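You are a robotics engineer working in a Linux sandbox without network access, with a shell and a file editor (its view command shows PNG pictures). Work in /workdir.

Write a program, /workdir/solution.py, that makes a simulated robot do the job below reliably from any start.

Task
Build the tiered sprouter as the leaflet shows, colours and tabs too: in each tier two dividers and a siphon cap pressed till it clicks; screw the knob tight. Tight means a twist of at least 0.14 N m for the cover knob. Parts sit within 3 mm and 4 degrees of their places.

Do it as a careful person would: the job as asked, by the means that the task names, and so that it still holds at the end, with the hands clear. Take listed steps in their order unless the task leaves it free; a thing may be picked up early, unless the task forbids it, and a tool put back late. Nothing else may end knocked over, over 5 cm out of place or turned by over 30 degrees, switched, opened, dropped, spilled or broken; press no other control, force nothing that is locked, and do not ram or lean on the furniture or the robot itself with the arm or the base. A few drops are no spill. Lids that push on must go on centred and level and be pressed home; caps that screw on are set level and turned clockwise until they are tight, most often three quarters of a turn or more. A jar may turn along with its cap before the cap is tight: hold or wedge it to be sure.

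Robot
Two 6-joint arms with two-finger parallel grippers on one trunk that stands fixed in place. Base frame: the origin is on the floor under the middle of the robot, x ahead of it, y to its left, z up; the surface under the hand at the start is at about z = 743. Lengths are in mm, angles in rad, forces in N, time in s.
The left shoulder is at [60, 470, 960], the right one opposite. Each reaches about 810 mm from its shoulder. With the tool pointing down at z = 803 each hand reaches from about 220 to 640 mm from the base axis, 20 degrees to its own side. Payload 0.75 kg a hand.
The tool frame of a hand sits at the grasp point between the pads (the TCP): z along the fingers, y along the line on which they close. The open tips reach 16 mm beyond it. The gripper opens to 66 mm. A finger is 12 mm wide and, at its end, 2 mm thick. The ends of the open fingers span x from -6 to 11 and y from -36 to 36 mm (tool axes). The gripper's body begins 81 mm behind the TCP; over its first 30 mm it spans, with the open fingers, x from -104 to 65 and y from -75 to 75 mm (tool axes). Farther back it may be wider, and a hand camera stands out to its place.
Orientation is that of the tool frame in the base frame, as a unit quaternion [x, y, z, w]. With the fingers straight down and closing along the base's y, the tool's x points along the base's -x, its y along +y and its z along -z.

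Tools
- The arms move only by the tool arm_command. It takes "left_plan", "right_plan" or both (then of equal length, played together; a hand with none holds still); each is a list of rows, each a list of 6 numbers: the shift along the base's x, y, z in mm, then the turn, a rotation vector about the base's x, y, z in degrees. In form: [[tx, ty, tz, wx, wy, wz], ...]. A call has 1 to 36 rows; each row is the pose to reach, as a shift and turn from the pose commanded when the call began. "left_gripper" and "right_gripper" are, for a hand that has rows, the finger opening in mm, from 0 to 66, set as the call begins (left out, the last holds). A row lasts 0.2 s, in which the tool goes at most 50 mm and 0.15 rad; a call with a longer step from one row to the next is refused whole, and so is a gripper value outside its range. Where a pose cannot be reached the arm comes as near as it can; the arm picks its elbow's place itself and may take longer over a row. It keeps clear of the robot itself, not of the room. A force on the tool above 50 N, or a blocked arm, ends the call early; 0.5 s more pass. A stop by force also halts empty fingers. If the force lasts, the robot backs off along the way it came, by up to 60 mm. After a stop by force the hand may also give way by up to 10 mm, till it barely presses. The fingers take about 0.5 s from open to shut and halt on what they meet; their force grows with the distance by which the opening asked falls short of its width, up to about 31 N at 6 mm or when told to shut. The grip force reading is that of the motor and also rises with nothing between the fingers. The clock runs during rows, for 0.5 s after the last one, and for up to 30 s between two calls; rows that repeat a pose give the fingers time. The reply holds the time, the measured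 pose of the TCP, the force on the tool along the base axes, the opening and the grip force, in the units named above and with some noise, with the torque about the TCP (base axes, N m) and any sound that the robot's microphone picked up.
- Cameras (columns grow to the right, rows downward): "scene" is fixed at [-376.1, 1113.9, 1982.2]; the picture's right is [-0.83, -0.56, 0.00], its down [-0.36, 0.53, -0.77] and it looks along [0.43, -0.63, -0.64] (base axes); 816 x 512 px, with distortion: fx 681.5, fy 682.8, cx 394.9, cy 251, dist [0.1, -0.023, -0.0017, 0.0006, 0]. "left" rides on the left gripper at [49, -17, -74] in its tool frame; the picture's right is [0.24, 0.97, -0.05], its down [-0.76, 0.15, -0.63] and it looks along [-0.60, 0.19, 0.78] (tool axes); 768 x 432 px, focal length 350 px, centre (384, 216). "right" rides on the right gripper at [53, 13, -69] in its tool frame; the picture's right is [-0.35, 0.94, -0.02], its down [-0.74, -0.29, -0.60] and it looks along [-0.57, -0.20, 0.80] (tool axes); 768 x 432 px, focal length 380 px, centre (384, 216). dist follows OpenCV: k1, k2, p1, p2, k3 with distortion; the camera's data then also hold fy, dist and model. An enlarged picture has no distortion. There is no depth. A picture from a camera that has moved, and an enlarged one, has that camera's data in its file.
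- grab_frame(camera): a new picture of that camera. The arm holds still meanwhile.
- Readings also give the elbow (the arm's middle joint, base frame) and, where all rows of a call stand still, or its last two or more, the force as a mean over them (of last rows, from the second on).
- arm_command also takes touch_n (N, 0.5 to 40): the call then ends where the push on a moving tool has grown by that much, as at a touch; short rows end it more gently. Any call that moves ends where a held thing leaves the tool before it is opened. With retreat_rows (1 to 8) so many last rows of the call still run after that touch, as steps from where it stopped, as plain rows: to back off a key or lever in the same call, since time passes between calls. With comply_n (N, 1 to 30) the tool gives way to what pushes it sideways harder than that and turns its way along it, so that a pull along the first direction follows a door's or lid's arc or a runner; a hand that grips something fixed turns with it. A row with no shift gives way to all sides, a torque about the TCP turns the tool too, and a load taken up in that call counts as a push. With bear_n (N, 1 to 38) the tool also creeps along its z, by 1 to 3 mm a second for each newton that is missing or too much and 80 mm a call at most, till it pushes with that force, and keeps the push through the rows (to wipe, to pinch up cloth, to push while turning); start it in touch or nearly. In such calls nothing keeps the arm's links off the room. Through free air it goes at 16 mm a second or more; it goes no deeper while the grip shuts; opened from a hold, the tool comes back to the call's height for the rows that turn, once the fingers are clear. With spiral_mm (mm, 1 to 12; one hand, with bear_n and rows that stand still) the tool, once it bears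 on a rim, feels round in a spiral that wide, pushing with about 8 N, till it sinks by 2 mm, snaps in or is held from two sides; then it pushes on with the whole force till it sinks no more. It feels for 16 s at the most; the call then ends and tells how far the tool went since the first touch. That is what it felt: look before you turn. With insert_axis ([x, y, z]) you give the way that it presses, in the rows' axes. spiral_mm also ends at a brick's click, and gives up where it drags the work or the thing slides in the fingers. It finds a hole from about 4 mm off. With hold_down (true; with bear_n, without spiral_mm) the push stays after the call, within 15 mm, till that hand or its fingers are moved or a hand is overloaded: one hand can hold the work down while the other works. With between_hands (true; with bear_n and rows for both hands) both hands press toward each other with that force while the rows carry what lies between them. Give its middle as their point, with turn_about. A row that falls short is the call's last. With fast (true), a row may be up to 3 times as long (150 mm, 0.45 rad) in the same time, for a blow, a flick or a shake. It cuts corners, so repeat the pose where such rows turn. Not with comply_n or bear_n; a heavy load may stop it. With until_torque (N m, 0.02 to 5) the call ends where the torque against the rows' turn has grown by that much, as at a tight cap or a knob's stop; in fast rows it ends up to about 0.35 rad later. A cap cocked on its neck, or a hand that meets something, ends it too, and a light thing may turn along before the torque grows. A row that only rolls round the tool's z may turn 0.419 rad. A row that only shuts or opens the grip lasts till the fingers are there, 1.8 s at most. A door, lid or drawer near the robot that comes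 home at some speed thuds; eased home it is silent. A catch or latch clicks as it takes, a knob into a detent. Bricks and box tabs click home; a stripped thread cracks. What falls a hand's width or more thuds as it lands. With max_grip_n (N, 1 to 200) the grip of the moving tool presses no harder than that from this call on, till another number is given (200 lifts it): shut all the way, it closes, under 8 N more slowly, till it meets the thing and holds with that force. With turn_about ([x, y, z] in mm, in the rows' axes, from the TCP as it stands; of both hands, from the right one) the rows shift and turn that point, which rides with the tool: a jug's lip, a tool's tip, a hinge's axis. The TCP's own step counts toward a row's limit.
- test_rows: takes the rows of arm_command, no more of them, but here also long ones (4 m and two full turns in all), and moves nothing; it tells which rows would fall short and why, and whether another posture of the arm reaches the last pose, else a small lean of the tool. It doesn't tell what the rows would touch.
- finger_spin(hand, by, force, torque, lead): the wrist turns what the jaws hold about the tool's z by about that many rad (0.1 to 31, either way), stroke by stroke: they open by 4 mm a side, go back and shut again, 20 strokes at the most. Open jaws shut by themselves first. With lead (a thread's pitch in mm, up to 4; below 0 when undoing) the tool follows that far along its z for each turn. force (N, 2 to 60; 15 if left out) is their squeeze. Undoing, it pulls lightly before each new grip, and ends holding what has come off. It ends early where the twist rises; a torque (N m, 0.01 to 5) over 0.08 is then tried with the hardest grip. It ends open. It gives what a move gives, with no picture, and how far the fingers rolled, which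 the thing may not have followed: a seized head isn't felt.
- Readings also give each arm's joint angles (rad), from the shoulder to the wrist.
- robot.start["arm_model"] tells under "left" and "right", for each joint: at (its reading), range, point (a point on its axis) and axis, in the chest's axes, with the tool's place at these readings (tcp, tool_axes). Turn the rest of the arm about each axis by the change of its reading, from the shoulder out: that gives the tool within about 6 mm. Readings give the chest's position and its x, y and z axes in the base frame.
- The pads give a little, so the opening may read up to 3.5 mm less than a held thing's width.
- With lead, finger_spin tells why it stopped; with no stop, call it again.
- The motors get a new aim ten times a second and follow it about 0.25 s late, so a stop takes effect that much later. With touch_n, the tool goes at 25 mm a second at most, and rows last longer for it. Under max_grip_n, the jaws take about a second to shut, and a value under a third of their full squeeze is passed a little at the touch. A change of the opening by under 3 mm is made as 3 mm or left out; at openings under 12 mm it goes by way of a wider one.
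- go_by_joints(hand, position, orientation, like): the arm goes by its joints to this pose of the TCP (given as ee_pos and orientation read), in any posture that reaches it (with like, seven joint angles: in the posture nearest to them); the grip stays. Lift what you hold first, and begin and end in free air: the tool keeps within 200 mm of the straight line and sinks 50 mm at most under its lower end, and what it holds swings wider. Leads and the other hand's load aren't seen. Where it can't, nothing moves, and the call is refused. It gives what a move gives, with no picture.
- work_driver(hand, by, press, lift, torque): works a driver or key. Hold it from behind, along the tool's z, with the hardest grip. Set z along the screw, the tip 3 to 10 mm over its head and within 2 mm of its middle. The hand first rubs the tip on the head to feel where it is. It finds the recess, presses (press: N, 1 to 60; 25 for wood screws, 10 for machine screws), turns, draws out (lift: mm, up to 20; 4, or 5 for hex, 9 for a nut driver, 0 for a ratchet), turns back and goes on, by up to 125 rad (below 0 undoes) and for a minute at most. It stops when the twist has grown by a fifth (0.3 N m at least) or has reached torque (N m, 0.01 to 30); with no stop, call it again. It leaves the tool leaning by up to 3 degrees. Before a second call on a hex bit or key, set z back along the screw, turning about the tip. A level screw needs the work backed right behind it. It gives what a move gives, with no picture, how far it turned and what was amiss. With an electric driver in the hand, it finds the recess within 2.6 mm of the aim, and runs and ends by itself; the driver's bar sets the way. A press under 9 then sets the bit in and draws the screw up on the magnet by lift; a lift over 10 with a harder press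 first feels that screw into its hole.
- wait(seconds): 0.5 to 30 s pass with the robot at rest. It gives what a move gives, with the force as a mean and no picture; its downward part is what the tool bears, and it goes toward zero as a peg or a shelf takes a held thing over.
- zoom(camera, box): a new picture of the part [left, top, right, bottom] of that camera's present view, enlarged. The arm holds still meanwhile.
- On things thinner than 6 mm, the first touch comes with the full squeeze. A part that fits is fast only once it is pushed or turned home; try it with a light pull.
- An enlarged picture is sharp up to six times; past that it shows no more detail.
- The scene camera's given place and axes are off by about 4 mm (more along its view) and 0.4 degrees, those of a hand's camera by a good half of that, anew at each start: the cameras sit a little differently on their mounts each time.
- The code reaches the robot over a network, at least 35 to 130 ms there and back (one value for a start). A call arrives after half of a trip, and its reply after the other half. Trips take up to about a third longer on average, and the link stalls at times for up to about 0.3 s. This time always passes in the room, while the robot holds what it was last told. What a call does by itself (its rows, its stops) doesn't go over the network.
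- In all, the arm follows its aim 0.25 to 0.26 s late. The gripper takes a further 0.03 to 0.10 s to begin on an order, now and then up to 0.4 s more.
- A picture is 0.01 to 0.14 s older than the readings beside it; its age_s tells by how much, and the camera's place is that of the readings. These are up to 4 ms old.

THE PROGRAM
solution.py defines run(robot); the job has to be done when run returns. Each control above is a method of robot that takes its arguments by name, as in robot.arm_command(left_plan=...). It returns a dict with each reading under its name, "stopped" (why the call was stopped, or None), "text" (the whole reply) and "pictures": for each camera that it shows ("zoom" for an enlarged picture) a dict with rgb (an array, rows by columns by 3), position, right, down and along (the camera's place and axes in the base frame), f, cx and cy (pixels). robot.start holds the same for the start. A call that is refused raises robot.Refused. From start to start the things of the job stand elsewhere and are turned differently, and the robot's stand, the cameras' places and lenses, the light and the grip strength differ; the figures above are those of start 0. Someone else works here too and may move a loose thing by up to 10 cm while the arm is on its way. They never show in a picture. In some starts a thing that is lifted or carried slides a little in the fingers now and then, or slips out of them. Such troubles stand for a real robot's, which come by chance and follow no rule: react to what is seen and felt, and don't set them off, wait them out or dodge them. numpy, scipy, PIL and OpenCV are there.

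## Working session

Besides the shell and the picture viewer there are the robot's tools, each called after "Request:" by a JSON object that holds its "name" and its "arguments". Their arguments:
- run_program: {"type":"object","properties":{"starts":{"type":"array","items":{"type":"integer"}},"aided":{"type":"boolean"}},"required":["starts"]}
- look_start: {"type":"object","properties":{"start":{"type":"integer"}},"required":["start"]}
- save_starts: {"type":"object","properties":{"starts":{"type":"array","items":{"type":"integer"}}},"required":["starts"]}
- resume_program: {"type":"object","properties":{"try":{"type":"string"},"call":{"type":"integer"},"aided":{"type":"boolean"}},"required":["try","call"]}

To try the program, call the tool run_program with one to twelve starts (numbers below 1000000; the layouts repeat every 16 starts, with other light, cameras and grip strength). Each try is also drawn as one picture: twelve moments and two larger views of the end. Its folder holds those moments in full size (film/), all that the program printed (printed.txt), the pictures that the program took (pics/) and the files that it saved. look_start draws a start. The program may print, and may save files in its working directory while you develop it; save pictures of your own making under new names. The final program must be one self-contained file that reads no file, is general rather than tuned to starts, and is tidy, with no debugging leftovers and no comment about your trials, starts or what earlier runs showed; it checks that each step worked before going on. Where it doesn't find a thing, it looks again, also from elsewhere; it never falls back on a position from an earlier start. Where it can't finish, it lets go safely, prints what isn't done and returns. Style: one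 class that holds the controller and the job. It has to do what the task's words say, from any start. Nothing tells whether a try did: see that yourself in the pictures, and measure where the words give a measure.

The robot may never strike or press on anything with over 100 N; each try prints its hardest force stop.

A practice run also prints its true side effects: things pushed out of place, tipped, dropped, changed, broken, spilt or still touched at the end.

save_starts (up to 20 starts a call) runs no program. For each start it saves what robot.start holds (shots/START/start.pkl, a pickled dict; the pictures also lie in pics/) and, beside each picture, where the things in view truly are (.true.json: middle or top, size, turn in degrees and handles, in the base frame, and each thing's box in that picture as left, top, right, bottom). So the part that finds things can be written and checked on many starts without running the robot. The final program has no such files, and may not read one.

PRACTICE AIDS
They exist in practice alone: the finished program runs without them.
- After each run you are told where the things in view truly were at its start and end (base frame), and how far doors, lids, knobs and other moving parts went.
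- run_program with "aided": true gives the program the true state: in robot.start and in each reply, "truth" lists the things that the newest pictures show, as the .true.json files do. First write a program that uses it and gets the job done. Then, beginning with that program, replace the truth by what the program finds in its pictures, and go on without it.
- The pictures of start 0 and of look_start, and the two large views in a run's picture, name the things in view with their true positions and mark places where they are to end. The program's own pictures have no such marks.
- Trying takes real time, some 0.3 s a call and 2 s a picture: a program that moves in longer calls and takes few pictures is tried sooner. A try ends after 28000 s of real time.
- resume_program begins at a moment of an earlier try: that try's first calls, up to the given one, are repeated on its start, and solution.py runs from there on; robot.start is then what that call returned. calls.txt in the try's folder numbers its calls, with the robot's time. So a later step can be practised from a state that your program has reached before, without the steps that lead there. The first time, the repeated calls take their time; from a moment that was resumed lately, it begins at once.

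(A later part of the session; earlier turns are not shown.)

Request:
{"name": "run_program", "arguments": {"starts": [162,163,164,165,167,168,169,170,171,172,173,174], "aided": true}}

```text
start 162: the program ran to its end; ended at 1479 s after 973 calls; force stops 0; side effects: none; picture: runs/061_start162/film.png
truly, at the start (base frame, mm): sprouter base middle [470.0, -48.0, 771.0], turned -127.0 degrees; green tier middle [545.0, 202.0, 778.0], turned 89.0 degrees; bed divider middle [338.0, -382.0, 770.0], turned 85.0 degrees; bed divider middle [329.0, -436.0, 770.0], turned 83.0 degrees; yellow tier middle [389.0, 207.0, 778.0], turned 88.0 degrees; bed divider middle [333.0, -472.0, 770.0], turned -117.0 degrees; bed divider middle [466.0, -419.0, 770.0], turned 93.0 degrees; orange tier middle [491.0, -285.0, 779.0], turned 73.0 degrees; bed divider middle [479.0, -454.0, 770.0], turned 83.0 degrees; bed divider middle [464.0, -505.0, 770.0], turned 85.0 degrees; sprouter cover middle [336.0, -271.0, 774.0], turned 85.0 degrees; siphon cap middle [604.0, 308.0, 765.0], turned -30.0 degrees; siphon cap middle [591.0, 350.0, 765.0], turned -24.0 degrees; siphon cap middle [450.0, 435.0, 757.0], turned 109.0 degrees; cover knob middle [335.0, 407.0, 759.0], turned -142.0 degrees; divider board middle [417.0, -341.0, 759.0], turned -97.0 degrees
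truly, at the end (base frame, mm): sprouter base middle [338.0, -25.0, 771.0], turned -178.0 degrees; green tier middle [329.0, -26.0, 808.0], turned -179.0 degrees; yellow tier middle [347.0, -26.0, 844.0], turned 1.0 degrees; orange tier middle [328.0, -26.0, 880.0], turned -180.0 degrees; sprouter cover middle [337.0, -26.0, 911.0], turned 180.0 degrees; cover knob middle [337.0, -26.0, 927.0], turned 32.0 degrees; divider board middle [417.0, -340.0, 759.0], turned -97.0 degrees; siphon board middle [476.0, 222.0, 753.0], turned -86.0 degrees
The sprouter is built and its knob is tight.

start 163: the program ran to its end; ended at 1373 s after 871 calls; force stops 0; side effects: none; picture: runs/061_start163/film.png
truly, at the start (base frame, mm): sprouter base middle [433.0, 11.0, 758.0], turned 65.0 degrees; green tier middle [473.0, -195.0, 765.0], turned 91.0 degrees; bed divider middle [503.0, -381.0, 757.0], turned 82.0 degrees; bed divider middle [508.0, -413.0, 757.0], turned 79.0 degrees; yellow tier middle [446.0, 348.0, 765.0], turned 10.0 degrees; bed divider middle [488.0, -462.0, 757.0], turned 85.0 degrees; bed divider middle [642.0, -361.0, 757.0], turned 94.0 degrees; orange tier middle [607.0, -191.0, 765.0], turned 85.0 degrees; bed divider middle [664.0, -382.0, 757.0], turned 95.0 degrees; bed divider middle [640.0, -454.0, 757.0], turned 88.0 degrees; sprouter cover middle [474.0, 196.0, 760.0], turned -162.0 degrees; siphon cap middle [563.0, 383.0, 744.0], turned 105.0 degrees; siphon cap middle [421.0, 455.0, 744.0], turned -129.0 degrees; siphon cap middle [318.0, 141.0, 752.0], turned 155.0 degrees; cover knob middle [243.0, 391.0, 747.0], turned 83.0 degrees; siphon board middle [395.0, 263.0, 740.0], turned 11.0 degrees
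truly, at the end (base frame, mm): sprouter base middle [360.0, 22.0, 758.0], turned -1.0 degrees; green tier middle [368.0, 22.0, 794.0], turned -1.0 degrees; yellow tier middle [349.0, 23.0, 830.0], turned 178.0 degrees; orange tier middle [368.0, 22.0, 866.0], turned -3.0 degrees; sprouter cover middle [359.0, 22.0, 897.0], turned 177.0 degrees; cover knob middle [359.0, 22.0, 912.0], turned 36.0 degrees; siphon board middle [396.0, 264.0, 740.0], turned 11.0 degrees; divider board middle [561.0, -298.0, 746.0], turned -86.0 degrees
The sprouter is built and its knob is tight.

start 164: the program ran to its end; ended at 1277 s after 866 calls; force stops 0; side effects: none; picture: runs/061_start164/film.png
truly, at the start (base frame, mm): sprouter base middle [423.0, -43.0, 761.0], turned 167.0 degrees; green tier middle [517.0, -303.0, 769.0], turned 79.0 degrees; bed divider middle [348.0, -400.0, 760.0], turned 88.0 degrees; bed divider middle [303.0, -442.0, 760.0], turned 75.0 degrees; yellow tier middle [359.0, -287.0, 769.0], turned 79.0 degrees; bed divider middle [290.0, -494.0, 760.0], turned 78.0 degrees; bed divider middle [479.0, -420.0, 760.0], turned -111.0 degrees; orange tier middle [410.0, 179.0, 768.0], turned 99.0 degrees; bed divider middle [477.0, -483.0, 760.0], turned -96.0 degrees; bed divider middle [442.0, -526.0, 760.0], turned 74.0 degrees; sprouter cover middle [559.0, 150.0, 764.0], turned 86.0 degrees; siphon cap middle [553.0, 273.0, 756.0], turned -110.0 degrees; siphon cap middle [347.0, 399.0, 748.0], turned 175.0 degrees; cover knob middle [419.0, 381.0, 750.0], turned 6.0 degrees; divider board middle [412.0, -362.0, 749.0], turned -105.0 degrees; yellow t-shirt middle [658.0, 840.0, 742.0], its own corners (two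 of the hem, then the upper outer ends) [[447.0, 1031.0, 741.0], [409.0, 701.0, 742.0], [744.0, 576.0, 742.0], [801.0, 1077.0, 742.0]], the middle of its top edge [860.0, 817.0, 741.0], 100% lying open
truly, at the end (base frame, mm): sprouter base middle [338.0, -20.0, 761.0], turned 163.0 degrees; green tier middle [329.0, -18.0, 798.0], turned 163.0 degrees; yellow tier middle [348.0, -23.0, 834.0], turned -18.0 degrees; orange tier middle [330.0, -17.0, 869.0], turned 162.0 degrees; sprouter cover middle [339.0, -20.0, 900.0], turned -19.0 degrees; cover knob middle [339.0, -20.0, 916.0], turned 18.0 degrees; divider board middle [412.0, -363.0, 749.0], turned -105.0 degrees; siphon board middle [494.0, 210.0, 743.0], turned -96.0 degrees
The sprouter is built and its knob is tight.

start 165: the program ran to its end; ended at 1352 s after 888 calls; force stops 0; side effects: none; picture: runs/061_start165/film.png
truly, at the start (base frame, mm): sprouter base middle [417.0, 42.0, 763.0], turned -160.0 degrees; green tier middle [525.0, -186.0, 770.0], turned 85.0 degrees; bed divider middle [358.0, -306.0, 762.0], turned 86.0 degrees; bed divider middle [383.0, -342.0, 762.0], turned 83.0 degrees; yellow tier middle [405.0, 244.0, 771.0], turned -103.0 degrees; bed divider middle [339.0, -386.0, 762.0], turned -116.0 degrees; bed divider middle [521.0, -325.0, 762.0], turned 86.0 degrees; orange tier middle [386.0, -204.0, 770.0], turned -100.0 degrees; bed divider middle [516.0, -382.0, 762.0], turned -117.0 degrees; bed divider middle [483.0, -427.0, 762.0], turned 83.0 degrees; sprouter cover middle [546.0, 252.0, 766.0], turned 72.0 degrees; siphon cap middle [656.0, 403.0, 750.0], turned 12.0 degrees; siphon cap middle [657.0, 447.0, 750.0], turned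 -161.0 degrees; siphon cap middle [388.0, 375.0, 758.0], turned -83.0 degrees; cover knob middle [363.0, 449.0, 760.0], turned 88.0 degrees; divider board middle [449.0, -266.0, 751.0], turned -100.0 degrees
truly, at the end (base frame, mm): sprouter base middle [371.0, 47.0, 763.0], turned 166.0 degrees; green tier middle [362.0, 48.0, 799.0], turned 165.0 degrees; yellow tier middle [381.0, 43.0, 834.0], turned -15.0 degrees; orange tier middle [362.0, 48.0, 869.0], turned 165.0 degrees; sprouter cover middle [371.0, 46.0, 900.0], turned -15.0 degrees; cover knob middle [371.0, 46.0, 915.0], turned 11.0 degrees; siphon board middle [474.0, 308.0, 746.0], turned -91.0 degrees; divider board middle [449.0, -266.0, 751.0], turned -100.0 degrees
The sprouter is built and its knob is tight.

start 167: the program ran to its end; ended at 1316 s after 925 calls; force stops 0; side effects: none; picture: runs/061_start167/film.png
truly, at the start (base frame, mm): sprouter base middle [520.0, -28.0, 764.0], turned 52.0 degrees; green tier middle [540.0, -303.0, 771.0], turned -90.0 degrees; bed divider middle [365.0, -421.0, 763.0], turned 101.0 degrees; bed divider middle [371.0, -464.0, 763.0], turned 97.0 degrees; yellow tier middle [377.0, -291.0, 771.0], turned 82.0 degrees; bed divider middle [371.0, -499.0, 763.0], turned 97.0 degrees; bed divider middle [529.0, -409.0, 763.0], turned 93.0 degrees; orange tier middle [626.0, 177.0, 772.0], turned 93.0 degrees; bed divider middle [544.0, -455.0, 763.0], turned 86.0 degrees; bed divider middle [524.0, -500.0, 763.0], turned -73.0 degrees; sprouter cover middle [476.0, 174.0, 767.0], turned -80.0 degrees; siphon cap middle [718.0, 301.0, 751.0], turned 46.0 degrees; siphon cap middle [611.0, 362.0, 760.0], turned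 -66.0 degrees; siphon cap middle [447.0, 307.0, 760.0], turned -99.0 degrees; cover knob middle [400.0, 420.0, 753.0], turned 76.0 degrees; divider board middle [462.0, -359.0, 753.0], turned -94.0 degrees
truly, at the end (base frame, mm): sprouter base middle [390.0, -45.0, 764.0], turned 91.0 degrees; green tier middle [390.0, -36.0, 800.0], turned 91.0 degrees; yellow tier middle [390.0, -54.0, 834.0], turned -90.0 degrees; orange tier middle [390.0, -35.0, 868.0], turned 90.0 degrees; sprouter cover middle [390.0, -45.0, 898.0], turned -91.0 degrees; cover knob middle [390.0, -45.0, 913.0], turned -96.0 degrees; divider board middle [462.0, -359.0, 753.0], turned -94.0 degrees; siphon board middle [541.0, 239.0, 747.0], turned -90.0 degrees
The sprouter is built and its knob is tight.

start 168: the program ran to its end; ended at 1215 s after 814 calls; force stops 0; side effects: none; picture: runs/061_start168/film.png
truly, at the start (base frame, mm): sprouter base middle [509.0, 31.0, 763.0], turned 21.0 degrees; green tier middle [526.0, 322.0, 770.0], turned 98.0 degrees; bed divider middle [373.0, -322.0, 762.0], turned 94.0 degrees; bed divider middle [376.0, -358.0, 762.0], turned 109.0 degrees; yellow tier middle [516.0, -154.0, 771.0], turned 97.0 degrees; bed divider middle [366.0, -392.0, 762.0], turned 99.0 degrees; bed divider middle [495.0, -319.0, 762.0], turned -74.0 degrees; orange tier middle [362.0, -185.0, 771.0], turned 92.0 degrees; bed divider middle [510.0, -356.0, 762.0], turned 116.0 degrees; bed divider middle [513.0, -380.0, 762.0], turned 121.0 degrees; sprouter cover middle [393.0, 288.0, 765.0], turned 99.0 degrees; siphon cap middle [606.0, 294.0, 758.0], turned -28.0 degrees; siphon cap middle [616.0, 489.0, 750.0], turned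 -48.0 degrees; siphon cap middle [313.0, 307.0, 758.0], turned 77.0 degrees; cover knob middle [314.0, 396.0, 759.0], turned 161.0 degrees; divider board middle [442.0, -249.0, 751.0], turned -86.0 degrees
truly, at the end (base frame, mm): sprouter base middle [371.0, 44.0, 763.0], turned -31.0 degrees; green tier middle [379.0, 40.0, 800.0], turned -32.0 degrees; yellow tier middle [363.0, 51.0, 835.0], turned 148.0 degrees; orange tier middle [379.0, 41.0, 870.0], turned -33.0 degrees; sprouter cover middle [371.0, 46.0, 901.0], turned 146.0 degrees; cover knob middle [371.0, 46.0, 916.0], turned 80.0 degrees; siphon board middle [446.0, 348.0, 745.0], turned -83.0 degrees; divider board middle [442.0, -249.0, 751.0], turned -86.0 degrees
The sprouter is built and its knob is tight.

start 169: the program ran to its end; ended at 1380 s after 911 calls; force stops 0; side effects: none; picture: runs/061_start169/film.png
truly, at the start (base frame, mm): sprouter base middle [386.0, 9.0, 762.0], turned 64.0 degrees; green tier middle [491.0, 258.0, 769.0], turned 108.0 degrees; bed divider middle [411.0, -346.0, 761.0], turned 98.0 degrees; bed divider middle [430.0, -373.0, 761.0], turned 108.0 degrees; yellow tier middle [402.0, -201.0, 769.0], turned 101.0 degrees; bed divider middle [405.0, -419.0, 761.0], turned -58.0 degrees; bed divider middle [549.0, -302.0, 761.0], turned 88.0 degrees; orange tier middle [342.0, 240.0, 769.0], turned -81.0 degrees; bed divider middle [562.0, -347.0, 761.0], turned 92.0 degrees; bed divider middle [555.0, -387.0, 761.0], turned -92.0 degrees; sprouter cover middle [533.0, -167.0, 765.0], turned 97.0 degrees; siphon cap middle [587.0, 399.0, 749.0], turned -65.0 degrees; siphon cap middle [500.0, 407.0, 756.0], turned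 -51.0 degrees; siphon cap middle [290.0, 344.0, 756.0], turned -80.0 degrees; cover knob middle [310.0, 389.0, 758.0], turned -14.0 degrees; divider board middle [476.0, -269.0, 750.0], turned -82.0 degrees
truly, at the end (base frame, mm): sprouter base middle [347.0, 21.0, 762.0], turned -24.0 degrees; green tier middle [355.0, 17.0, 798.0], turned -24.0 degrees; yellow tier middle [338.0, 25.0, 833.0], turned 156.0 degrees; orange tier middle [355.0, 18.0, 869.0], turned -24.0 degrees; sprouter cover middle [346.0, 22.0, 899.0], turned 156.0 degrees; cover knob middle [346.0, 22.0, 915.0], turned 152.0 degrees; siphon board middle [424.0, 289.0, 744.0], turned -85.0 degrees; divider board middle [476.0, -269.0, 750.0], turned -82.0 degrees
The sprouter is built and its knob is tight.

start 170: the program ran to its end; ended at 1306 s after 860 calls; force stops 0; side effects: none; picture: runs/061_start170/film.png
truly, at the start (base frame, mm): sprouter base middle [360.0, -60.0, 763.0], turned -111.0 degrees; green tier middle [413.0, 170.0, 769.0], turned -99.0 degrees; bed divider middle [303.0, -415.0, 762.0], turned 84.0 degrees; bed divider middle [299.0, -451.0, 762.0], turned 84.0 degrees; yellow tier middle [549.0, 137.0, 769.0], turned -104.0 degrees; bed divider middle [299.0, -492.0, 762.0], turned 66.0 degrees; bed divider middle [472.0, -419.0, 762.0], turned 86.0 degrees; orange tier middle [454.0, -289.0, 770.0], turned -102.0 degrees; bed divider middle [467.0, -459.0, 762.0], turned 88.0 degrees; bed divider middle [433.0, -483.0, 762.0], turned 81.0 degrees; sprouter cover middle [316.0, -280.0, 765.0], turned 84.0 degrees; siphon cap middle [668.0, 230.0, 749.0], turned -24.0 degrees; siphon cap middle [590.0, 326.0, 757.0], turned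 -75.0 degrees; siphon cap middle [412.0, 349.0, 757.0], turned -152.0 degrees; cover knob middle [384.0, 337.0, 759.0], turned -55.0 degrees; divider board middle [384.0, -355.0, 751.0], turned -96.0 degrees
truly, at the end (base frame, mm): sprouter base middle [348.0, -25.0, 763.0], turned -115.0 degrees; green tier middle [345.0, -34.0, 799.0], turned -116.0 degrees; yellow tier middle [354.0, -17.0, 834.0], turned 64.0 degrees; bed divider middle [339.0, -47.0, 869.0], turned 63.0 degrees; orange tier middle [345.0, -33.0, 869.0], turned -117.0 degrees; sprouter cover middle [349.0, -25.0, 900.0], turned 62.0 degrees; siphon cap middle [326.0, -71.0, 869.0], turned 15.0 degrees; cover knob middle [349.0, -25.0, 915.0], turned -39.0 degrees; divider board middle [384.0, -355.0, 751.0], turned -96.0 degrees; siphon board middle [489.0, 208.0, 745.0], turned -100.0 degrees
The sprouter is built and its knob is tight.

start 171: the program ran to its end; ended at 1510 s after 999 calls; force stops 1, the hardest at 53 N; side effects: none; picture: runs/061_start171/film.png
truly, at the start (base frame, mm): sprouter base middle [401.0, 53.0, 765.0], turned 72.0 degrees; green tier middle [484.0, 267.0, 773.0], turned -90.0 degrees; bed divider middle [334.0, -354.0, 764.0], turned 78.0 degrees; bed divider middle [357.0, -405.0, 764.0], turned -110.0 degrees; yellow tier middle [501.0, -263.0, 772.0], turned -81.0 degrees; bed divider middle [357.0, -438.0, 764.0], turned 89.0 degrees; bed divider middle [497.0, -372.0, 764.0], turned 103.0 degrees; orange tier middle [373.0, -263.0, 772.0], turned -83.0 degrees; bed divider middle [475.0, -417.0, 764.0], turned 108.0 degrees; bed divider middle [516.0, -433.0, 764.0], turned 96.0 degrees; sprouter cover middle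 [345.0, 266.0, 768.0], turned 89.0 degrees; siphon cap middle [609.0, 308.0, 753.0], turned -32.0 degrees; siphon cap middle [485.0, 447.0, 761.0], turned -102.0 degrees; siphon cap middle [353.0, 424.0, 761.0], turned -85.0 degrees; cover knob middle [292.0, 391.0, 763.0], turned 69.0 degrees; divider board middle [428.0, -309.0, 754.0], turned -91.0 degrees
truly, at the end (base frame, mm): sprouter base middle [343.0, 40.0, 765.0], turned 150.0 degrees; green tier middle [336.0, 43.0, 799.0], turned 150.0 degrees; yellow tier middle [350.0, 33.0, 832.0], turned -30.0 degrees; orange tier middle [335.0, 42.0, 865.0], turned 149.0 degrees; sprouter cover middle [342.0, 38.0, 893.0], turned 149.0 degrees; cover knob middle [342.0, 38.0, 908.0], turned 103.0 degrees; siphon board middle [412.0, 328.0, 749.0], turned -89.0 degrees; divider board middle [428.0, -310.0, 754.0], turned -90.0 degrees
The sprouter is built and its knob is tight.

start 172: the program ran to its end; ended at 1218 s after 842 calls; force stops 0; side effects: none; picture: runs/061_start172/film.png
truly, at the start (base frame, mm): sprouter base middle [478.0, 6.0, 753.0], turned 100.0 degrees; green tier middle [414.0, -240.0, 760.0], turned 100.0 degrees; bed divider middle [428.0, -355.0, 752.0], turned 91.0 degrees; bed divider middle [438.0, -376.0, 752.0], turned 94.0 degrees; yellow tier middle [553.0, 231.0, 760.0], turned -99.0 degrees; bed divider middle [419.0, -423.0, 752.0], turned 111.0 degrees; bed divider middle [560.0, -330.0, 752.0], turned 53.0 degrees; orange tier middle [577.0, -219.0, 760.0], turned -87.0 degrees; bed divider middle [568.0, -387.0, 752.0], turned 91.0 degrees; bed divider middle [576.0, -421.0, 752.0], turned 105.0 degrees; sprouter cover middle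 [401.0, 249.0, 756.0], turned 83.0 degrees; siphon cap middle [612.0, 341.0, 749.0], turned -109.0 degrees; siphon cap middle [549.0, 397.0, 749.0], turned 47.0 degrees; siphon cap middle [442.0, 343.0, 749.0], turned 142.0 degrees; cover knob middle [371.0, 358.0, 750.0], turned -126.0 degrees; divider board middle [497.0, -291.0, 742.0], turned -89.0 degrees
truly, at the end (base frame, mm): sprouter base middle [402.0, 57.0, 753.0], turned 162.0 degrees; green tier middle [394.0, 59.0, 787.0], turned 161.0 degrees; yellow tier middle [411.0, 53.0, 820.0], turned -19.0 degrees; orange tier middle [394.0, 59.0, 853.0], turned 160.0 degrees; sprouter cover middle [403.0, 56.0, 881.0], turned -21.0 degrees; cover knob middle [403.0, 56.0, 896.0], turned 102.0 degrees; siphon board middle [486.0, 283.0, 737.0], turned -96.0 degrees; divider board middle [497.0, -291.0, 742.0], turned -89.0 degrees
The sprouter is built and its knob is tight.

start 173: the program ran to its end; ended at 1282 s after 876 calls; force stops 0; side effects: none; picture: runs/061_start173/film.png
truly, at the start (base frame, mm): sprouter base middle [445.0, -65.0, 759.0], turned -22.0 degrees; green tier middle [486.0, -264.0, 766.0], turned -79.0 degrees; bed divider middle [350.0, -395.0, 758.0], turned 86.0 degrees; bed divider middle [348.0, -425.0, 758.0], turned 93.0 degrees; yellow tier middle [520.0, 150.0, 767.0], turned 83.0 degrees; bed divider middle [313.0, -455.0, 758.0], turned 92.0 degrees; bed divider middle [464.0, -397.0, 758.0], turned 96.0 degrees; orange tier middle [353.0, -283.0, 766.0], turned 89.0 degrees; bed divider middle [489.0, -427.0, 758.0], turned 81.0 degrees; bed divider middle [451.0, -484.0, 758.0], turned 99.0 degrees; sprouter cover middle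 [364.0, 189.0, 762.0], turned 74.0 degrees; siphon cap middle [588.0, 313.0, 755.0], turned -179.0 degrees; siphon cap middle [553.0, 365.0, 755.0], turned 80.0 degrees; siphon cap middle [348.0, 381.0, 755.0], turned 63.0 degrees; cover knob middle [401.0, 392.0, 757.0], turned 21.0 degrees; divider board middle [411.0, -345.0, 748.0], turned -94.0 degrees
truly, at the end (base frame, mm): sprouter base middle [337.0, -13.0, 759.0], turned -83.0 degrees; green tier middle [339.0, -21.0, 792.0], turned -83.0 degrees; yellow tier middle [337.0, -4.0, 825.0], turned 96.0 degrees; orange tier middle [338.0, -21.0, 857.0], turned -84.0 degrees; sprouter cover middle [337.0, -13.0, 885.0], turned -85.0 degrees; cover knob middle [337.0, -13.0, 900.0], turned 54.0 degrees; divider board middle [411.0, -345.0, 748.0], turned -94.0 degrees; siphon board middle [462.0, 225.0, 743.0], turned -98.0 degrees
The sprouter is built and its knob is tight.

start 174: the program ran to its end; ended at 1446 s after 965 calls; force stops 0; side effects: none; picture: runs/061_start174/film.png
truly, at the start (base frame, mm): sprouter base middle [373.0, 69.0, 757.0], turned -57.0 degrees; green tier middle [274.0, 279.0, 764.0], turned 100.0 degrees; bed divider middle [400.0, -259.0, 756.0], turned -78.0 degrees; bed divider middle [406.0, -328.0, 756.0], turned 93.0 degrees; yellow tier middle [533.0, -153.0, 764.0], turned -85.0 degrees; bed divider middle [416.0, -350.0, 756.0], turned 98.0 degrees; bed divider middle [567.0, -251.0, 756.0], turned 98.0 degrees; orange tier middle [394.0, -150.0, 764.0], turned 101.0 degrees; bed divider middle [561.0, -289.0, 756.0], turned 99.0 degrees; bed divider middle [559.0, -311.0, 756.0], turned 97.0 degrees; sprouter cover middle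 [428.0, 306.0, 759.0], turned -35.0 degrees; siphon cap middle [453.0, 484.0, 752.0], turned -28.0 degrees; siphon cap middle [329.0, 477.0, 752.0], turned 158.0 degrees; cover knob middle [235.0, 475.0, 753.0], turned 96.0 degrees; divider board middle [468.0, -211.0, 746.0], turned -82.0 degrees; siphon board middle [341.0, 349.0, 740.0], turned -80.0 degrees
truly, at the end (base frame, mm): sprouter base middle [350.0, 51.0, 757.0], turned -29.0 degrees; green tier middle [358.0, 48.0, 791.0], turned -30.0 degrees; yellow tier middle [344.0, 57.0, 824.0], turned 150.0 degrees; orange tier middle [358.0, 47.0, 857.0], turned -30.0 degrees; sprouter cover middle [350.0, 51.0, 886.0], turned -30.0 degrees; cover knob middle [350.0, 51.0, 900.0], turned 143.0 degrees; siphon board middle [341.0, 349.0, 740.0], turned -80.0 degrees; divider board middle [468.0, -211.0, 746.0], turned -83.0 degrees
The sprouter is built and its knob is tight.
```

```bash
cd /workdir; ls; ls runs | tail -20; python3 tmp/su.py 061 | cut -c1-420
```

```text
dev
mk.sh
pics
runs
shots
solution.py
start0
tmp
060_start155
060_start156
060_start157
060_start158
060_start159
060_start160
060_start161
060_start166
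061_start162
061_start163
061_start164
061_start165
061_start167
061_start168
061_start169
061_start170
061_start171
061_start172
061_start173
061_start174
061/162 48 Bps |83 Tp:.~ |119 Dp:.~:. |160 Dp:.~:. |204 CrpL?rpsp:.P# |289 Tp:. |322 Dp:.~:.~ |365 Dp:.:. |405 Crpsrpsp:.~P# |492 Tp:. |528 Dp:.:.~ |569 Dp:.:. |605 Crpsrpsp!:.P#P# |709 Vp:. |746 Kp:.k.ooooooot END 973 1479.0
061/163 58 Bps |89 Tp:.~ |126 Dp:.~:.~ |171 Dp:.:. |212 Crpsp:.~ |266 Tp:. |296 Dp:.~:.~ |336 Dp:.:. |380 Crpsp:. |426 Tp:.~ |459 Dp:.~:.~ |502 Dp:.:. |545 Crpsrpsp:.~ |614 Vp:. |645 Kp:.ooooooooot END 871 1372.8
061/164 78 Bp!s |110 Tp:.~ |141 Dp:.:.~ |180 Dp:.:. |221 Crpsp:.~ |273 Tp:. |307 Dp:.:.~ |350 Dp:.:. |394 Crpsp:.~ |439 Tp:. |474 DpL?p:.~:. |526 Dp:.~:. |569 Crpsrpsp:. |630 Vp:.~ |664 Kp:.ooooooot END 866 1276.8
061/165 56 Bps |84 Tp:.~ |116 Dp:.:.~ |160 Dp:.:. |196 Crpsp:.~ |256 Tp:. |288 Dp:.~:. |330 Dp:.~:.~ |376 Crpsp:. |422 Tp:. |458 DpsXp:.:. |525 Dp:.~:. |572 Crpsrpsp:. |636 Vp:.~ |670 Kp:.ooooooooot END 888 1352.2
061/167 46 Bps |78 Tp:. |110 Dp:.:. |150 Dp:.:. |194 CrpsL?p:. |251 Tp:. |291 Dp:.:. |338 Dp:.~:.~ |380 CrpsrpsL?p:.~ |447 Tp:.~ |478 Dp:.:. |514 Dp:.:. |550 CrpsrpsL?p!:. |615 Vp:. |647 Kp:.k.k.k.k.k.ooooooot END 925 1315.7
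061/168 50 Bp!!s |81 TpL?p:. |120 Dp:.:. |160 Dp:.:. |199 Crpsrpsp:.~ |270 Tp:. |296 Dp:.~:.~ |339 Dp:.:.~ |375 Crpsrpsp:. |432 Tp:. |460 Dp:.:.~ |497 Dp:.:. |539 Crpsrpsp:.~ |604 Vp:. |633 Kp:.ooooooot END 814 1214.6
061/169 44 Bps |75 Tp:.~ |108 Dp:.:. |156 Dp:.~:.~ |205 Crpsp:.~P |280 Tp:. |317 Dp:.:. |354 Dp:.~:.~ |400 Crpsrpsp:.~ |465 Tp:. |494 Dp:.:. |535 Dp:.~:. |583 Crpsrpsp:. |650 Vp:.~ |686 K!p:.oooooooot END 911 1380.4
061/170 50 Bps |80 Tp:.~ |116 Dp:.:.~ |156 Dp:.:. |199 Crpsrpsp:. |264 Tp:. |299 Dp:.:. |340 Dp:.:. |376 Crpsrpsp:. |438 Tp:. |467 Dp:.:.~ |514 Dp:.:. |556 Crpsrpsp:.~ |623 V!p:. |653 Kp:.ooooooot END 860 1306.1
061/171 50 Bps |84 Tp:. |114 Dp:.:. |157 Dp:.:. |207 Crpsp:.P |284 Tp:.~ |317 Dp:.:.~ |358 Dp:.:. |395 Crpsp:.P#PP!P# |542 Tp:. |580 Dp:.:. |617 Dp:.:.~ |662 Crps!p:.P |733 Vp:. |769 Kp:.oooooooot END 999 1509.8
061/172 52 Bp!!!s |83 TpL?p:. |128 Dp:.:. |175 Dp:.~:. |213 Crpsp:. |266 Tp:. |299 Dp:.:.~ |341 Dp:.:. |380 Crpsp:. |423 Tp:. |458 Dp:.:.~ |499 Dp:.:. |536 Crpsrpsp:. |598 Vp:. |629 Kp:.k.oooooot END 842 1217.7
061/173 60 Bps |91 Tp:.~ |122 Dp:.:. |161 Dp:.:.~ |211 Crpsp:.~ |272 Tp:.~~ |311 Dp:.:. |354 Dp:.~:. |395 Crpsp:.~ |448 Tp:. |479 Dp:.:. |515 Dp:.:. |558 Crpsrpsp:. |617 Vp:. |646 Kp:.k.ooooooot END 876 1282.0
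061/174 80 Bps |109 T?p:. |143 Dp:.~:. |193 Dp:.:. |233 Crpsp:.P |305 Tp:. |341 Dp:.:. |378 Dp:.:. |422 Crpsrpsp:.~P |505 Tp:. |532 Dp:.:. |576 Dp:.:.~ |620 Crpsrpsp:.~P# |706 VpL?p:. |746 Kp:.ooooooot END 965 1446.2
```

```bash
cd /workdir; cat mk.sh; wc dev/*.py; cat tmp/lg.sh; df -h . | tail -1
```

```text
#!/bin/bash
# mk.sh final | mk.sh [main code] [resume snapshot]
cd /workdir
if [ "$1" = final ]; then cat dev/p[1-9].py > solution.py; else
cat dev/p[1-9].py dev/dbg.py > solution.py
python3 - "${1:-b.build()}" "$2" >> solution.py <<'P'
import sys,os
print('MAIN =',repr(sys.argv[1])); print('RESUME =',repr(os.path.abspath(sys.argv[2]) if sys.argv[2] else None))
P
cp solution.py tmp/sol.py
fi
python3 -c "import runpy; runpy.run_path('solution.py')"
   151   1430  11755 dev/dbg.py
   126    380   8015 dev/fit0.py
    72    210   3908 dev/kin.py
   478   3142  23245 dev/p1.py
   446   3052  26531 dev/p2.py
   300   2157  18682 dev/p3.py
   158    942   8772 dev/p4.py
   548   3349  30345 dev/p5.py
   158    780   7876 dev/p6.py
  2437  15442 139129 total
#!/bin/bash
# lg.sh run [from-call] [to-call] [level]: level 0 = steps only, 1 = + watch/push, 2 = all
f=$(ls -d /workdir/runs/$1*)/log.txt
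awk -v a=${2:-0} -v b=${3:-99999} '{ if (match($0,/#\[?[0-9]+/)) { s=substr($0,RSTART,RLENGTH); gsub(/[^0-9]/,"",s); n=s+0 } if (n>=a && n<=b) print }' $f |
case ${4:-1} in 0) grep -v "^    glide\|: q \|^    watch\|view_from\| grip \|^    plan divider\|let_go\| park\| inspect";; 1) grep -v "^    glide\|: q \|view_from\|^    plan divider\|let_go\| park" | sed 's/inhand.*//';; *) cat;; esac | sed 's/np.float64//; s/cpu=[0-9]* //' | cut -c1-${W:-170}
/dev/vda        252G   21G   61G  26% /
```

```bash
cd /workdir; W=200 tmp/lg.sh 061_start171 440 542 1 | head -120
```

```text
    #440 past 12 True: h 3.9 top 4.1 -> 3.9 off [-2.  -0.2] -> [-0.2  0.2]
    #442 bear 16: moved [ 0.2 -0.1 -0.5] z 847.3 F [ 1.4  0.7 10.8] w 14.3 tilt 7 
    #443 bear 23: moved [ -4.8  -1.1 -11.7] z 835.6 F [-0.   0.1 14.1] w 13.5 tilt 8 
    #445 grip ((29.405584556061292),) w 29.4 N 0.1 F [-2.5  5.1  0.7]
#446 t=686 approach .
    watch True off [0.6 0.2 1.2] [-0.2 -0.   0. ] 
#450 t=689 press . 15
    #457 grip ((12.508749397737608),) w 12.5 N 0.6 F [ 2.5 -3.6 -1.7]
    #459 bear 12: moved [ -8.   -0.6 -18.7] z 835.7 F [ 3.  -0.5  8.1] w 13.0 tilt 0 
    #460 bear 15: moved [ 0.  -0.1 -0.1] z 835.6 F [-4.5 -0.1 14.7] w 13.0 tilt 2 
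    #461 grip ((9.14100917526979),) w 12.5 N 16.3 F [-3.5  4.  15.2]
    #462 bear 16: moved [-0.  -0.1  0. ] z 835.6 F [-4.6 -0.  14.7] w 12.5 tilt 2 
    #463 bear 23: moved [-0.  -0.2 -0.2] z 835.4 F [18.1  1.4 31.1] w 12.5 tilt 3 
    #464 bear 30: moved [ 0.2  0.1 -0. ] z 835.4 F [-14.8  -0.5  22. ] w 12.5 tilt 3 
  #465 arm_command: stopped in row 5 (left hand): the force on the tool passed its limit at 53 N (the readings are from after the stop); the commanded pose is now the measured one stops so far: 1, the
    #465 bear 36: moved [-0.1  0.4  0.2] z 835.6 F [-3.6  1.   6.5] w 12.5 tilt 3 
  #466 arm_command: None stops so far: 1, the hardest at 53 N
    #466 grip ((13.470960889871272),) w 13.5 N 0.1 F [-4.5  6.7 -0.8]
  #467 arm_command: None stops so far: 1, the hardest at 53 N
  #468 arm_command: None stops so far: 1, the hardest at 53 N
    #468 grip ((29.405584556061292),) w 29.4 N 0.1 F [ 4.6 -6.8 -0.3]
  #469 arm_command: None stops so far: 1, the hardest at 53 N
#469 t=719 approach .
  #470 arm_command: None stops so far: 1, the hardest at 53 N
  #471 go_by_joints: None stops so far: 1, the hardest at 53 N
    watch True off [ 0.6 -0.2  1.3] [-0.1 -0.1 -0. ] 
#474 t=721 press . 21
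  #475 arm_command: None stops so far: 1, the hardest at 53 N
  #476 arm_command: None stops so far: 1, the hardest at 53 N
  #477 arm_command: None stops so far: 1, the hardest at 53 N
  #478 arm_command: None stops so far: 1, the hardest at 53 N
  #479 arm_command: None stops so far: 1, the hardest at 53 N
  #480 arm_command: None stops so far: 1, the hardest at 53 N
  #481 arm_command: None stops so far: 1, the hardest at 53 N
    #481 grip ((12.508471155159235),) w 12.7 N 0.3 F [ 2.3 -3.3 -1.4]
  #482 arm_command: None stops so far: 1, the hardest at 53 N
  #483 arm_command: None stops so far: 1, the hardest at 53 N
    #483 bear 12: moved [ -7.8  -0.8 -18.4] z 835.8 F [ 3.1 -0.1  6.6] w 13.3 tilt 1 
  #484 arm_command: None stops so far: 1, the hardest at 53 N
    #484 bear 21: moved [ 0.1 -0.3 -0.3] z 835.5 F [ 8.8  0.9 25.1] w 13.3 tilt 3 
  #485 arm_command: None stops so far: 1, the hardest at 53 N
    #485 grip ((9.140805844154826),) w 13.0 N 17.6 F [ 4.7 -7.3 27. ]
  #486 arm_command: None stops so far: 1, the hardest at 53 N
    #486 bear 16: moved [0.1 0.2 0.1] z 835.6 F [ 3.6  1.1 17.9] w 12.7 tilt 3 
  #487 arm_command: None stops so far: 1, the hardest at 53 N
    #487 bear 23: moved [1.1 0.  0.1] z 835.7 F [-13.    0.5  15.8] w 12.7 tilt 3 
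  #488 arm_command: None stops so far: 1, the hardest at 53 N
    #488 bear 30: moved [ 0.  -0.4 -0.3] z 835.4 F [14.3  0.1 42. ] w 12.7 tilt 3 
  #489 arm_command: None stops so far: 1, the hardest at 53 N
    #489 bear 36: moved [-0.   0.2  0.1] z 835.4 F [-1.3 -0.1 31.8] w 12.7 tilt 3 
  #490 arm_command: None stops so far: 1, the hardest at 53 N
    #490 bear 41: moved [ 0.1 -0.1 -0.1] z 835.3 F [ 8.4 -0.9 45.5] w 12.7 tilt 3 
  #491 arm_command: None stops so far: 1, the hardest at 53 N
    #491 bear 10: moved [ 3.7 -0.2  3.4] z 838.8 F [-4.5  0.  -1.5] w 12.7 tilt 3 
  #492 arm_command: None stops so far: 1, the hardest at 53 N
    #492 grip ((13.470661244017638),) w 14.3 N 3.0 F [-0.3  1.6 -0.3]
  #493 arm_command: None stops so far: 1, the hardest at 53 N
  #494 arm_command: None stops so far: 1, the hardest at 53 N
    #494 grip ((29.405584556061292),) w 29.1 N 0.0 F [-2.2  4.3 -2.1]
  #495 arm_command: None stops so far: 1, the hardest at 53 N
#495 t=755 approach .
  #496 arm_command: None stops so far: 1, the hardest at 53 N
    watch True off [ 0.4 -0.2  1.3] [-0.1 -0.1  0. ] 
#499 t=756 press . 27
  #500 arm_command: None stops so far: 1, the hardest at 53 N
  #501 arm_command: None stops so far: 1, the hardest at 53 N
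  #502 arm_command: None stops so far: 1, the hardest at 53 N
  #503 arm_command: None stops so far: 1, the hardest at 53 N
  #504 arm_command: None stops so far: 1, the hardest at 53 N
  #505 arm_command: None stops so far: 1, the hardest at 53 N
  #506 arm_command: None stops so far: 1, the hardest at 53 N
    #506 grip ((12.50865212927279),) w 14.8 N 9.2 F [-3.3  4.2  1.5]
  #507 arm_command: None stops so far: 1, the hardest at 53 N
  #508 arm_command: None stops so far: 1, the hardest at 53 N
    #508 bear 12: moved [ -6.5  -1.1 -14.6] z 835.7 F [-2.2 -1.1  8.7] w 14.0 tilt 1 
  #509 arm_command: None stops so far: 1, the hardest at 53 N
    #509 bear 27: moved [-0.  -0.4 -0.3] z 835.4 F [ 6.5  0.8 30.8] w 14.0 tilt 3 
  #510 arm_command: None stops so far: 1, the hardest at 53 N
    #510 grip ((9.140938094468577),) w 13.5 N 16.7 F [ 10.4 -15.6  38.1]
  #511 arm_command: None stops so far: 1, the hardest at 53 N
    #511 bear 16: moved [ 1.7 -0.3  1.4] z 836.8 F [-5.2 -0.2  0.7] w 13.5 tilt 3 
  #512 arm_command: None stops so far: 1, the hardest at 53 N
    #512 bear 23: moved [-0.3 -0.5 -1.5] z 835.4 F [11.4  0.3 26.7] w 13.5 tilt 2 
  #513 arm_command: None stops so far: 1, the hardest at 53 N
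    #513 bear 30: moved [ 0.1  0.  -0.1] z 835.3 F [-0.2 -0.1 31.8] w 13.5 tilt 2 
  #514 arm_command: None stops so far: 1, the hardest at 53 N
    #514 bear 36: moved [ 0.1  0.1 -0.2] z 835.1 F [ 3.6 -0.2 40.6] w 13.5 tilt 2 
  #515 arm_command: None stops so far: 1, the hardest at 53 N
    #515 bear 41: moved [-0.  -0.1  0.1] z 835.2 F [-14.8  -0.4  33.3] w 13.5 tilt 2 
  #516 arm_command: None stops so far: 1, the hardest at 53 N
    #516 bear 10: moved [-0.1  0.3  0.2] z 835.4 F [ 6.3 -0.6 15.8] w 13.5 tilt 2 
  #517 arm_command: None stops so far: 1, the hardest at 53 N
    #517 grip ((13.47085613921685),) w 14.3 N 2.2 F [0.  1.8 7.4]
  #518 arm_command: None stops so far: 1, the hardest at 53 N
  #519 arm_command: None stops so far: 1, the hardest at 53 N
    #519 grip ((29.405584556061292),) w 29.1 N 0.1 F [ 0.5 -1.8  0.4]
  #520 arm_command: None stops so far: 1, the hardest at 53 N
    !! lag [  4.  16. -30.  -3.  15.   1.] [ 0.5 -0.1 -3.6]
#520 t=788 approach .
  #521 arm_command: None stops so far: 1, the hardest at 53 N
    watch True off [ 0.4 -0.2  1.3] [-0.2 -0.1 -0. ] 
#524 t=790 press . 18
  #525 arm_command: None stops so far: 1, the hardest at 53 N
  #526 arm_command: None stops so far: 1, the hardest at 53 N
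  #527 arm_command: None stops so far: 1, the hardest at 53 N
  #528 arm_command: None stops so far: 1, the hardest at 53 N
  #529 arm_command: None stops so far: 1, the hardest at 53 N
  #530 arm_command: None stops so far: 1, the hardest at 53 N
  #531 arm_command: None stops so far: 1, the hardest at 53 N
    #531 grip ((12.508645134862508),) w 12.2 N 0.0 F [-4.4  7.7  2.5]
  #532 arm_command: None stops so far: 1, the hardest at 53 N
  #533 arm_command: None stops so far: 1, the hardest at 53 N
    #533 bear 12: moved [-1.2 -0.3 -1.3] z 852.4 F [12.6  0.3 20.2] w 14.0 tilt 0 
  #534 arm_command: None stops so far: 1, the hardest at 53 N
    #534 bear 18: moved [0.4 0.3 0.2] z 852.7 F [-3.6  0.6 12.3] w 14.3 tilt 0 
  #535 arm_command: None stops so far: 1, the hardest at 53 N
    #535 grip ((9.140932983168756),) w 10.4 N 11.7 F [-1.9  1.8 16.5]
  #536 arm_command: None stops so far: 1, the hardest at 53 N
    #536 bear 16: moved [0.4 0.  0.4] z 854.9 F [-7.9 -0.8 13.7] w 9.9 tilt 0 
  #537 arm_command: None heard: snap | stops so far: 1, the hardest at 53 N
```

```bash
cd /workdir; W=200 tmp/lg.sh 061_start173 646 999 0 | head -80; tail -5 runs/061_start173/printed.txt
```

```text
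#646 t=932 add ['knob'] cover [0.0, 0.0, 21.0]
    plan knob: left cost 1.9 tilts 7 8 w 28.5 goal [332.  -7. 892.] lean 0 yaw -120 cpu 0.0
#649 t=938 pick .
#657 t=949 seat . 0
#661 t=954 thread . 10 1
#661 t=954 line_up . 16 [0.0, 0.0, 0.0] False
#669 t=960 knob_caught .
  #674 knob_caught FAILED
    #674 past 10 False: h 10.0 top 10.2 -> 10.9 off [ 1.9 -0.8] -> [ 3.  -1.2]
#674 t=966 line_up . 16 [0.0, 0.0, 0.0] True
    #683 past 10 True: h 6.4 top 6.6 -> 6.3 off [-0.3  0.5] -> [0.1 0.3]
#683 t=974 screw .
#686 t=978 approach .
    #701 roll 0.04 q5 -2.41 T 0.09 F [-5.8  8.6  0.1] z 919.2 
#701 t=999 stroke . 0.06
    #703 roll 1.77 q5 -0.65 T 0.03 F [ 2.7 -4.3  4.3] z 918.5 
    #704 roll 1.77 q5 1.12 T 0.02 F [ 2.8 -4.9  5.6] z 918.5 
    #705 roll 1.77 q5 2.88 T 0.07 F [-2.7  3.9 -0.1] z 918.0 
  #705 stroke FAILED
#714 t=1032 stroke . 0.06
    #716 roll 1.77 q5 -0.90 T 0.06 F [-4.   6.4  0.1] z 918.4 
    #717 roll 1.77 q5 0.87 T 0.03 F [-0.1 -0.3  0.5] z 918.1 
    #718 roll 1.77 q5 2.63 T 0.06 F [ 5.8 -8.3 11.3] z 917.5 
  #718 stroke FAILED
#729 t=1067 stroke . 0.06
    #731 roll 1.77 q5 -0.90 T 0.05 F [-2.6  4.   0.4] z 917.0 
    #732 roll 1.77 q5 0.87 T 0.04 F [-2.6  6.1  0.1] z 916.9 
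    #733 roll 1.77 q5 2.63 T 0.09 F [-3.7  7.6 -0.3] z 916.4 
  #733 stroke FAILED
#744 t=1102 stroke . 0.06
    #746 roll 1.77 q5 -0.89 T 0.04 F [-1.   2.5  0.1] z 916.9 
    #747 roll 1.77 q5 0.89 T -0.01 F [-0.6 -0.8  2.3] z 916.9 
    #748 roll 1.77 q5 2.65 T 0.03 F [ 6.3 -7.4 10.7] z 916.3 
  #748 stroke FAILED
#758 t=1135 stroke . 0.06
  #783 stroke FAILED
#792 t=1181 stroke . 0.06
  #817 stroke FAILED
#826 t=1227 stroke . 0.06
    #840 roll 0.22 q5 0.20 T 0.15 F [-3.3  4.9  0.4] z 914.3 
    #841 roll 0.02 q5 0.23 T 0.09 F [-5.   7.8  0.5] z 914.3 
    #843 roll 0.22 q5 0.47 T 0.09 F [-1.5  4.7  0.6] z 914.1 
    #844 roll 0.22 q5 0.69 T 0.14 F [-2.1  3.4  0.6] z 914.1 
    #845 roll 0.02 q5 0.71 T 0.1 F [-8.3 10.9  0. ] z 914.1 
    #846 roll 0.02 q5 0.73 T 0.11 F [-3.4  4.3  0.3] z 914.1 
    #847 roll 0.22 q5 0.95 T 0.16 F [-4.8  7.6 -0.7] z 914.2 
    #848 roll 0.02 q5 0.97 T 0.14 F [-7.6 10.2  0.7] z 914.2 
    #849 roll 0.02 q5 0.99 T 0.1 F [-5.7  8.3 -0.5] z 914.1 
#849 t=1249 tighten . 0.06
    #850 roll 0.04 q5 1.02 T 0.12 F [ 5.9 -9.8 11.5] z 914.2 
    #851 roll 0.04 q5 1.07 T 0.17 F [-5.3  8.5  0.8] z 914.2 
    #852 roll 0.04 q5 1.11 T 0.17 F [-4.2  6.3  0.5] z 914.1 
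    #853 bear 8: moved [ 0.3  0.  -0.2] z 914.0 F [ 7.8 -0.7 16.4] w 27.5 tilt 0 
    #854 roll 0.04 q5 1.15 T 0.25 F [-2.3  0.5 13.7] z 913.9 
    #855 roll 0.04 q5 1.18 T 0.24 F [-2.7  3.4 12.4] z 913.9 
    #856 roll 0.04 q5 1.22 T 0.24 F [-1.3  1.1 13.9] z 913.9 
    #857 roll 0.04 q5 1.26 T 0.23 F [-1.  -0.3 13.9] z 913.9 
    #858 roll 0.04 q5 1.30 T 0.26 F [ 5.4 -9.9 17.7] z 913.9 
    #859 roll 0.04 q5 1.34 T 0.24 F [ 1.9 -5.1 15.3] z 913.7 
    #860 bear 21: moved [-0.1  0.  -0.1] z 913.6 F [12.2 -0.8 23.6] w 27.5 tilt 0 
    #861 roll 0.04 q5 1.38 T 0.29 F [ 0.6 -3.3 20.7] z 913.6 
    #862 roll 0.04 q5 1.42 T 0.25 F [ 3.4 -7.1 22.6] z 913.7 
    #863 roll 0.04 q5 1.47 T 0.25 F [ 1.5 -4.1 21.5] z 913.7 
    #864 bear 28: moved [-0.  -0.1 -0.2] z 913.6 F [-5.2 -0.6 21.4] w 27.5 tilt 0 
    #865 roll 0.04 q5 1.50 T 0.25 F [ 1.8 -4.  23.7] z 913.6 
    #866 roll 0.04 q5 1.54 T 0.31 F [ 0.6  1.  22. ] z 913.6 
    #867 roll 0.04 q5 1.58 T 0.36 F [ 0.5 -0.9 28.3] z 913.5 
#874 t=1273 put_back left
#874 t=1273 put_back right
END 876 1282.0 cpu 88.550855703
The sprouter is built and its knob is tight.
```

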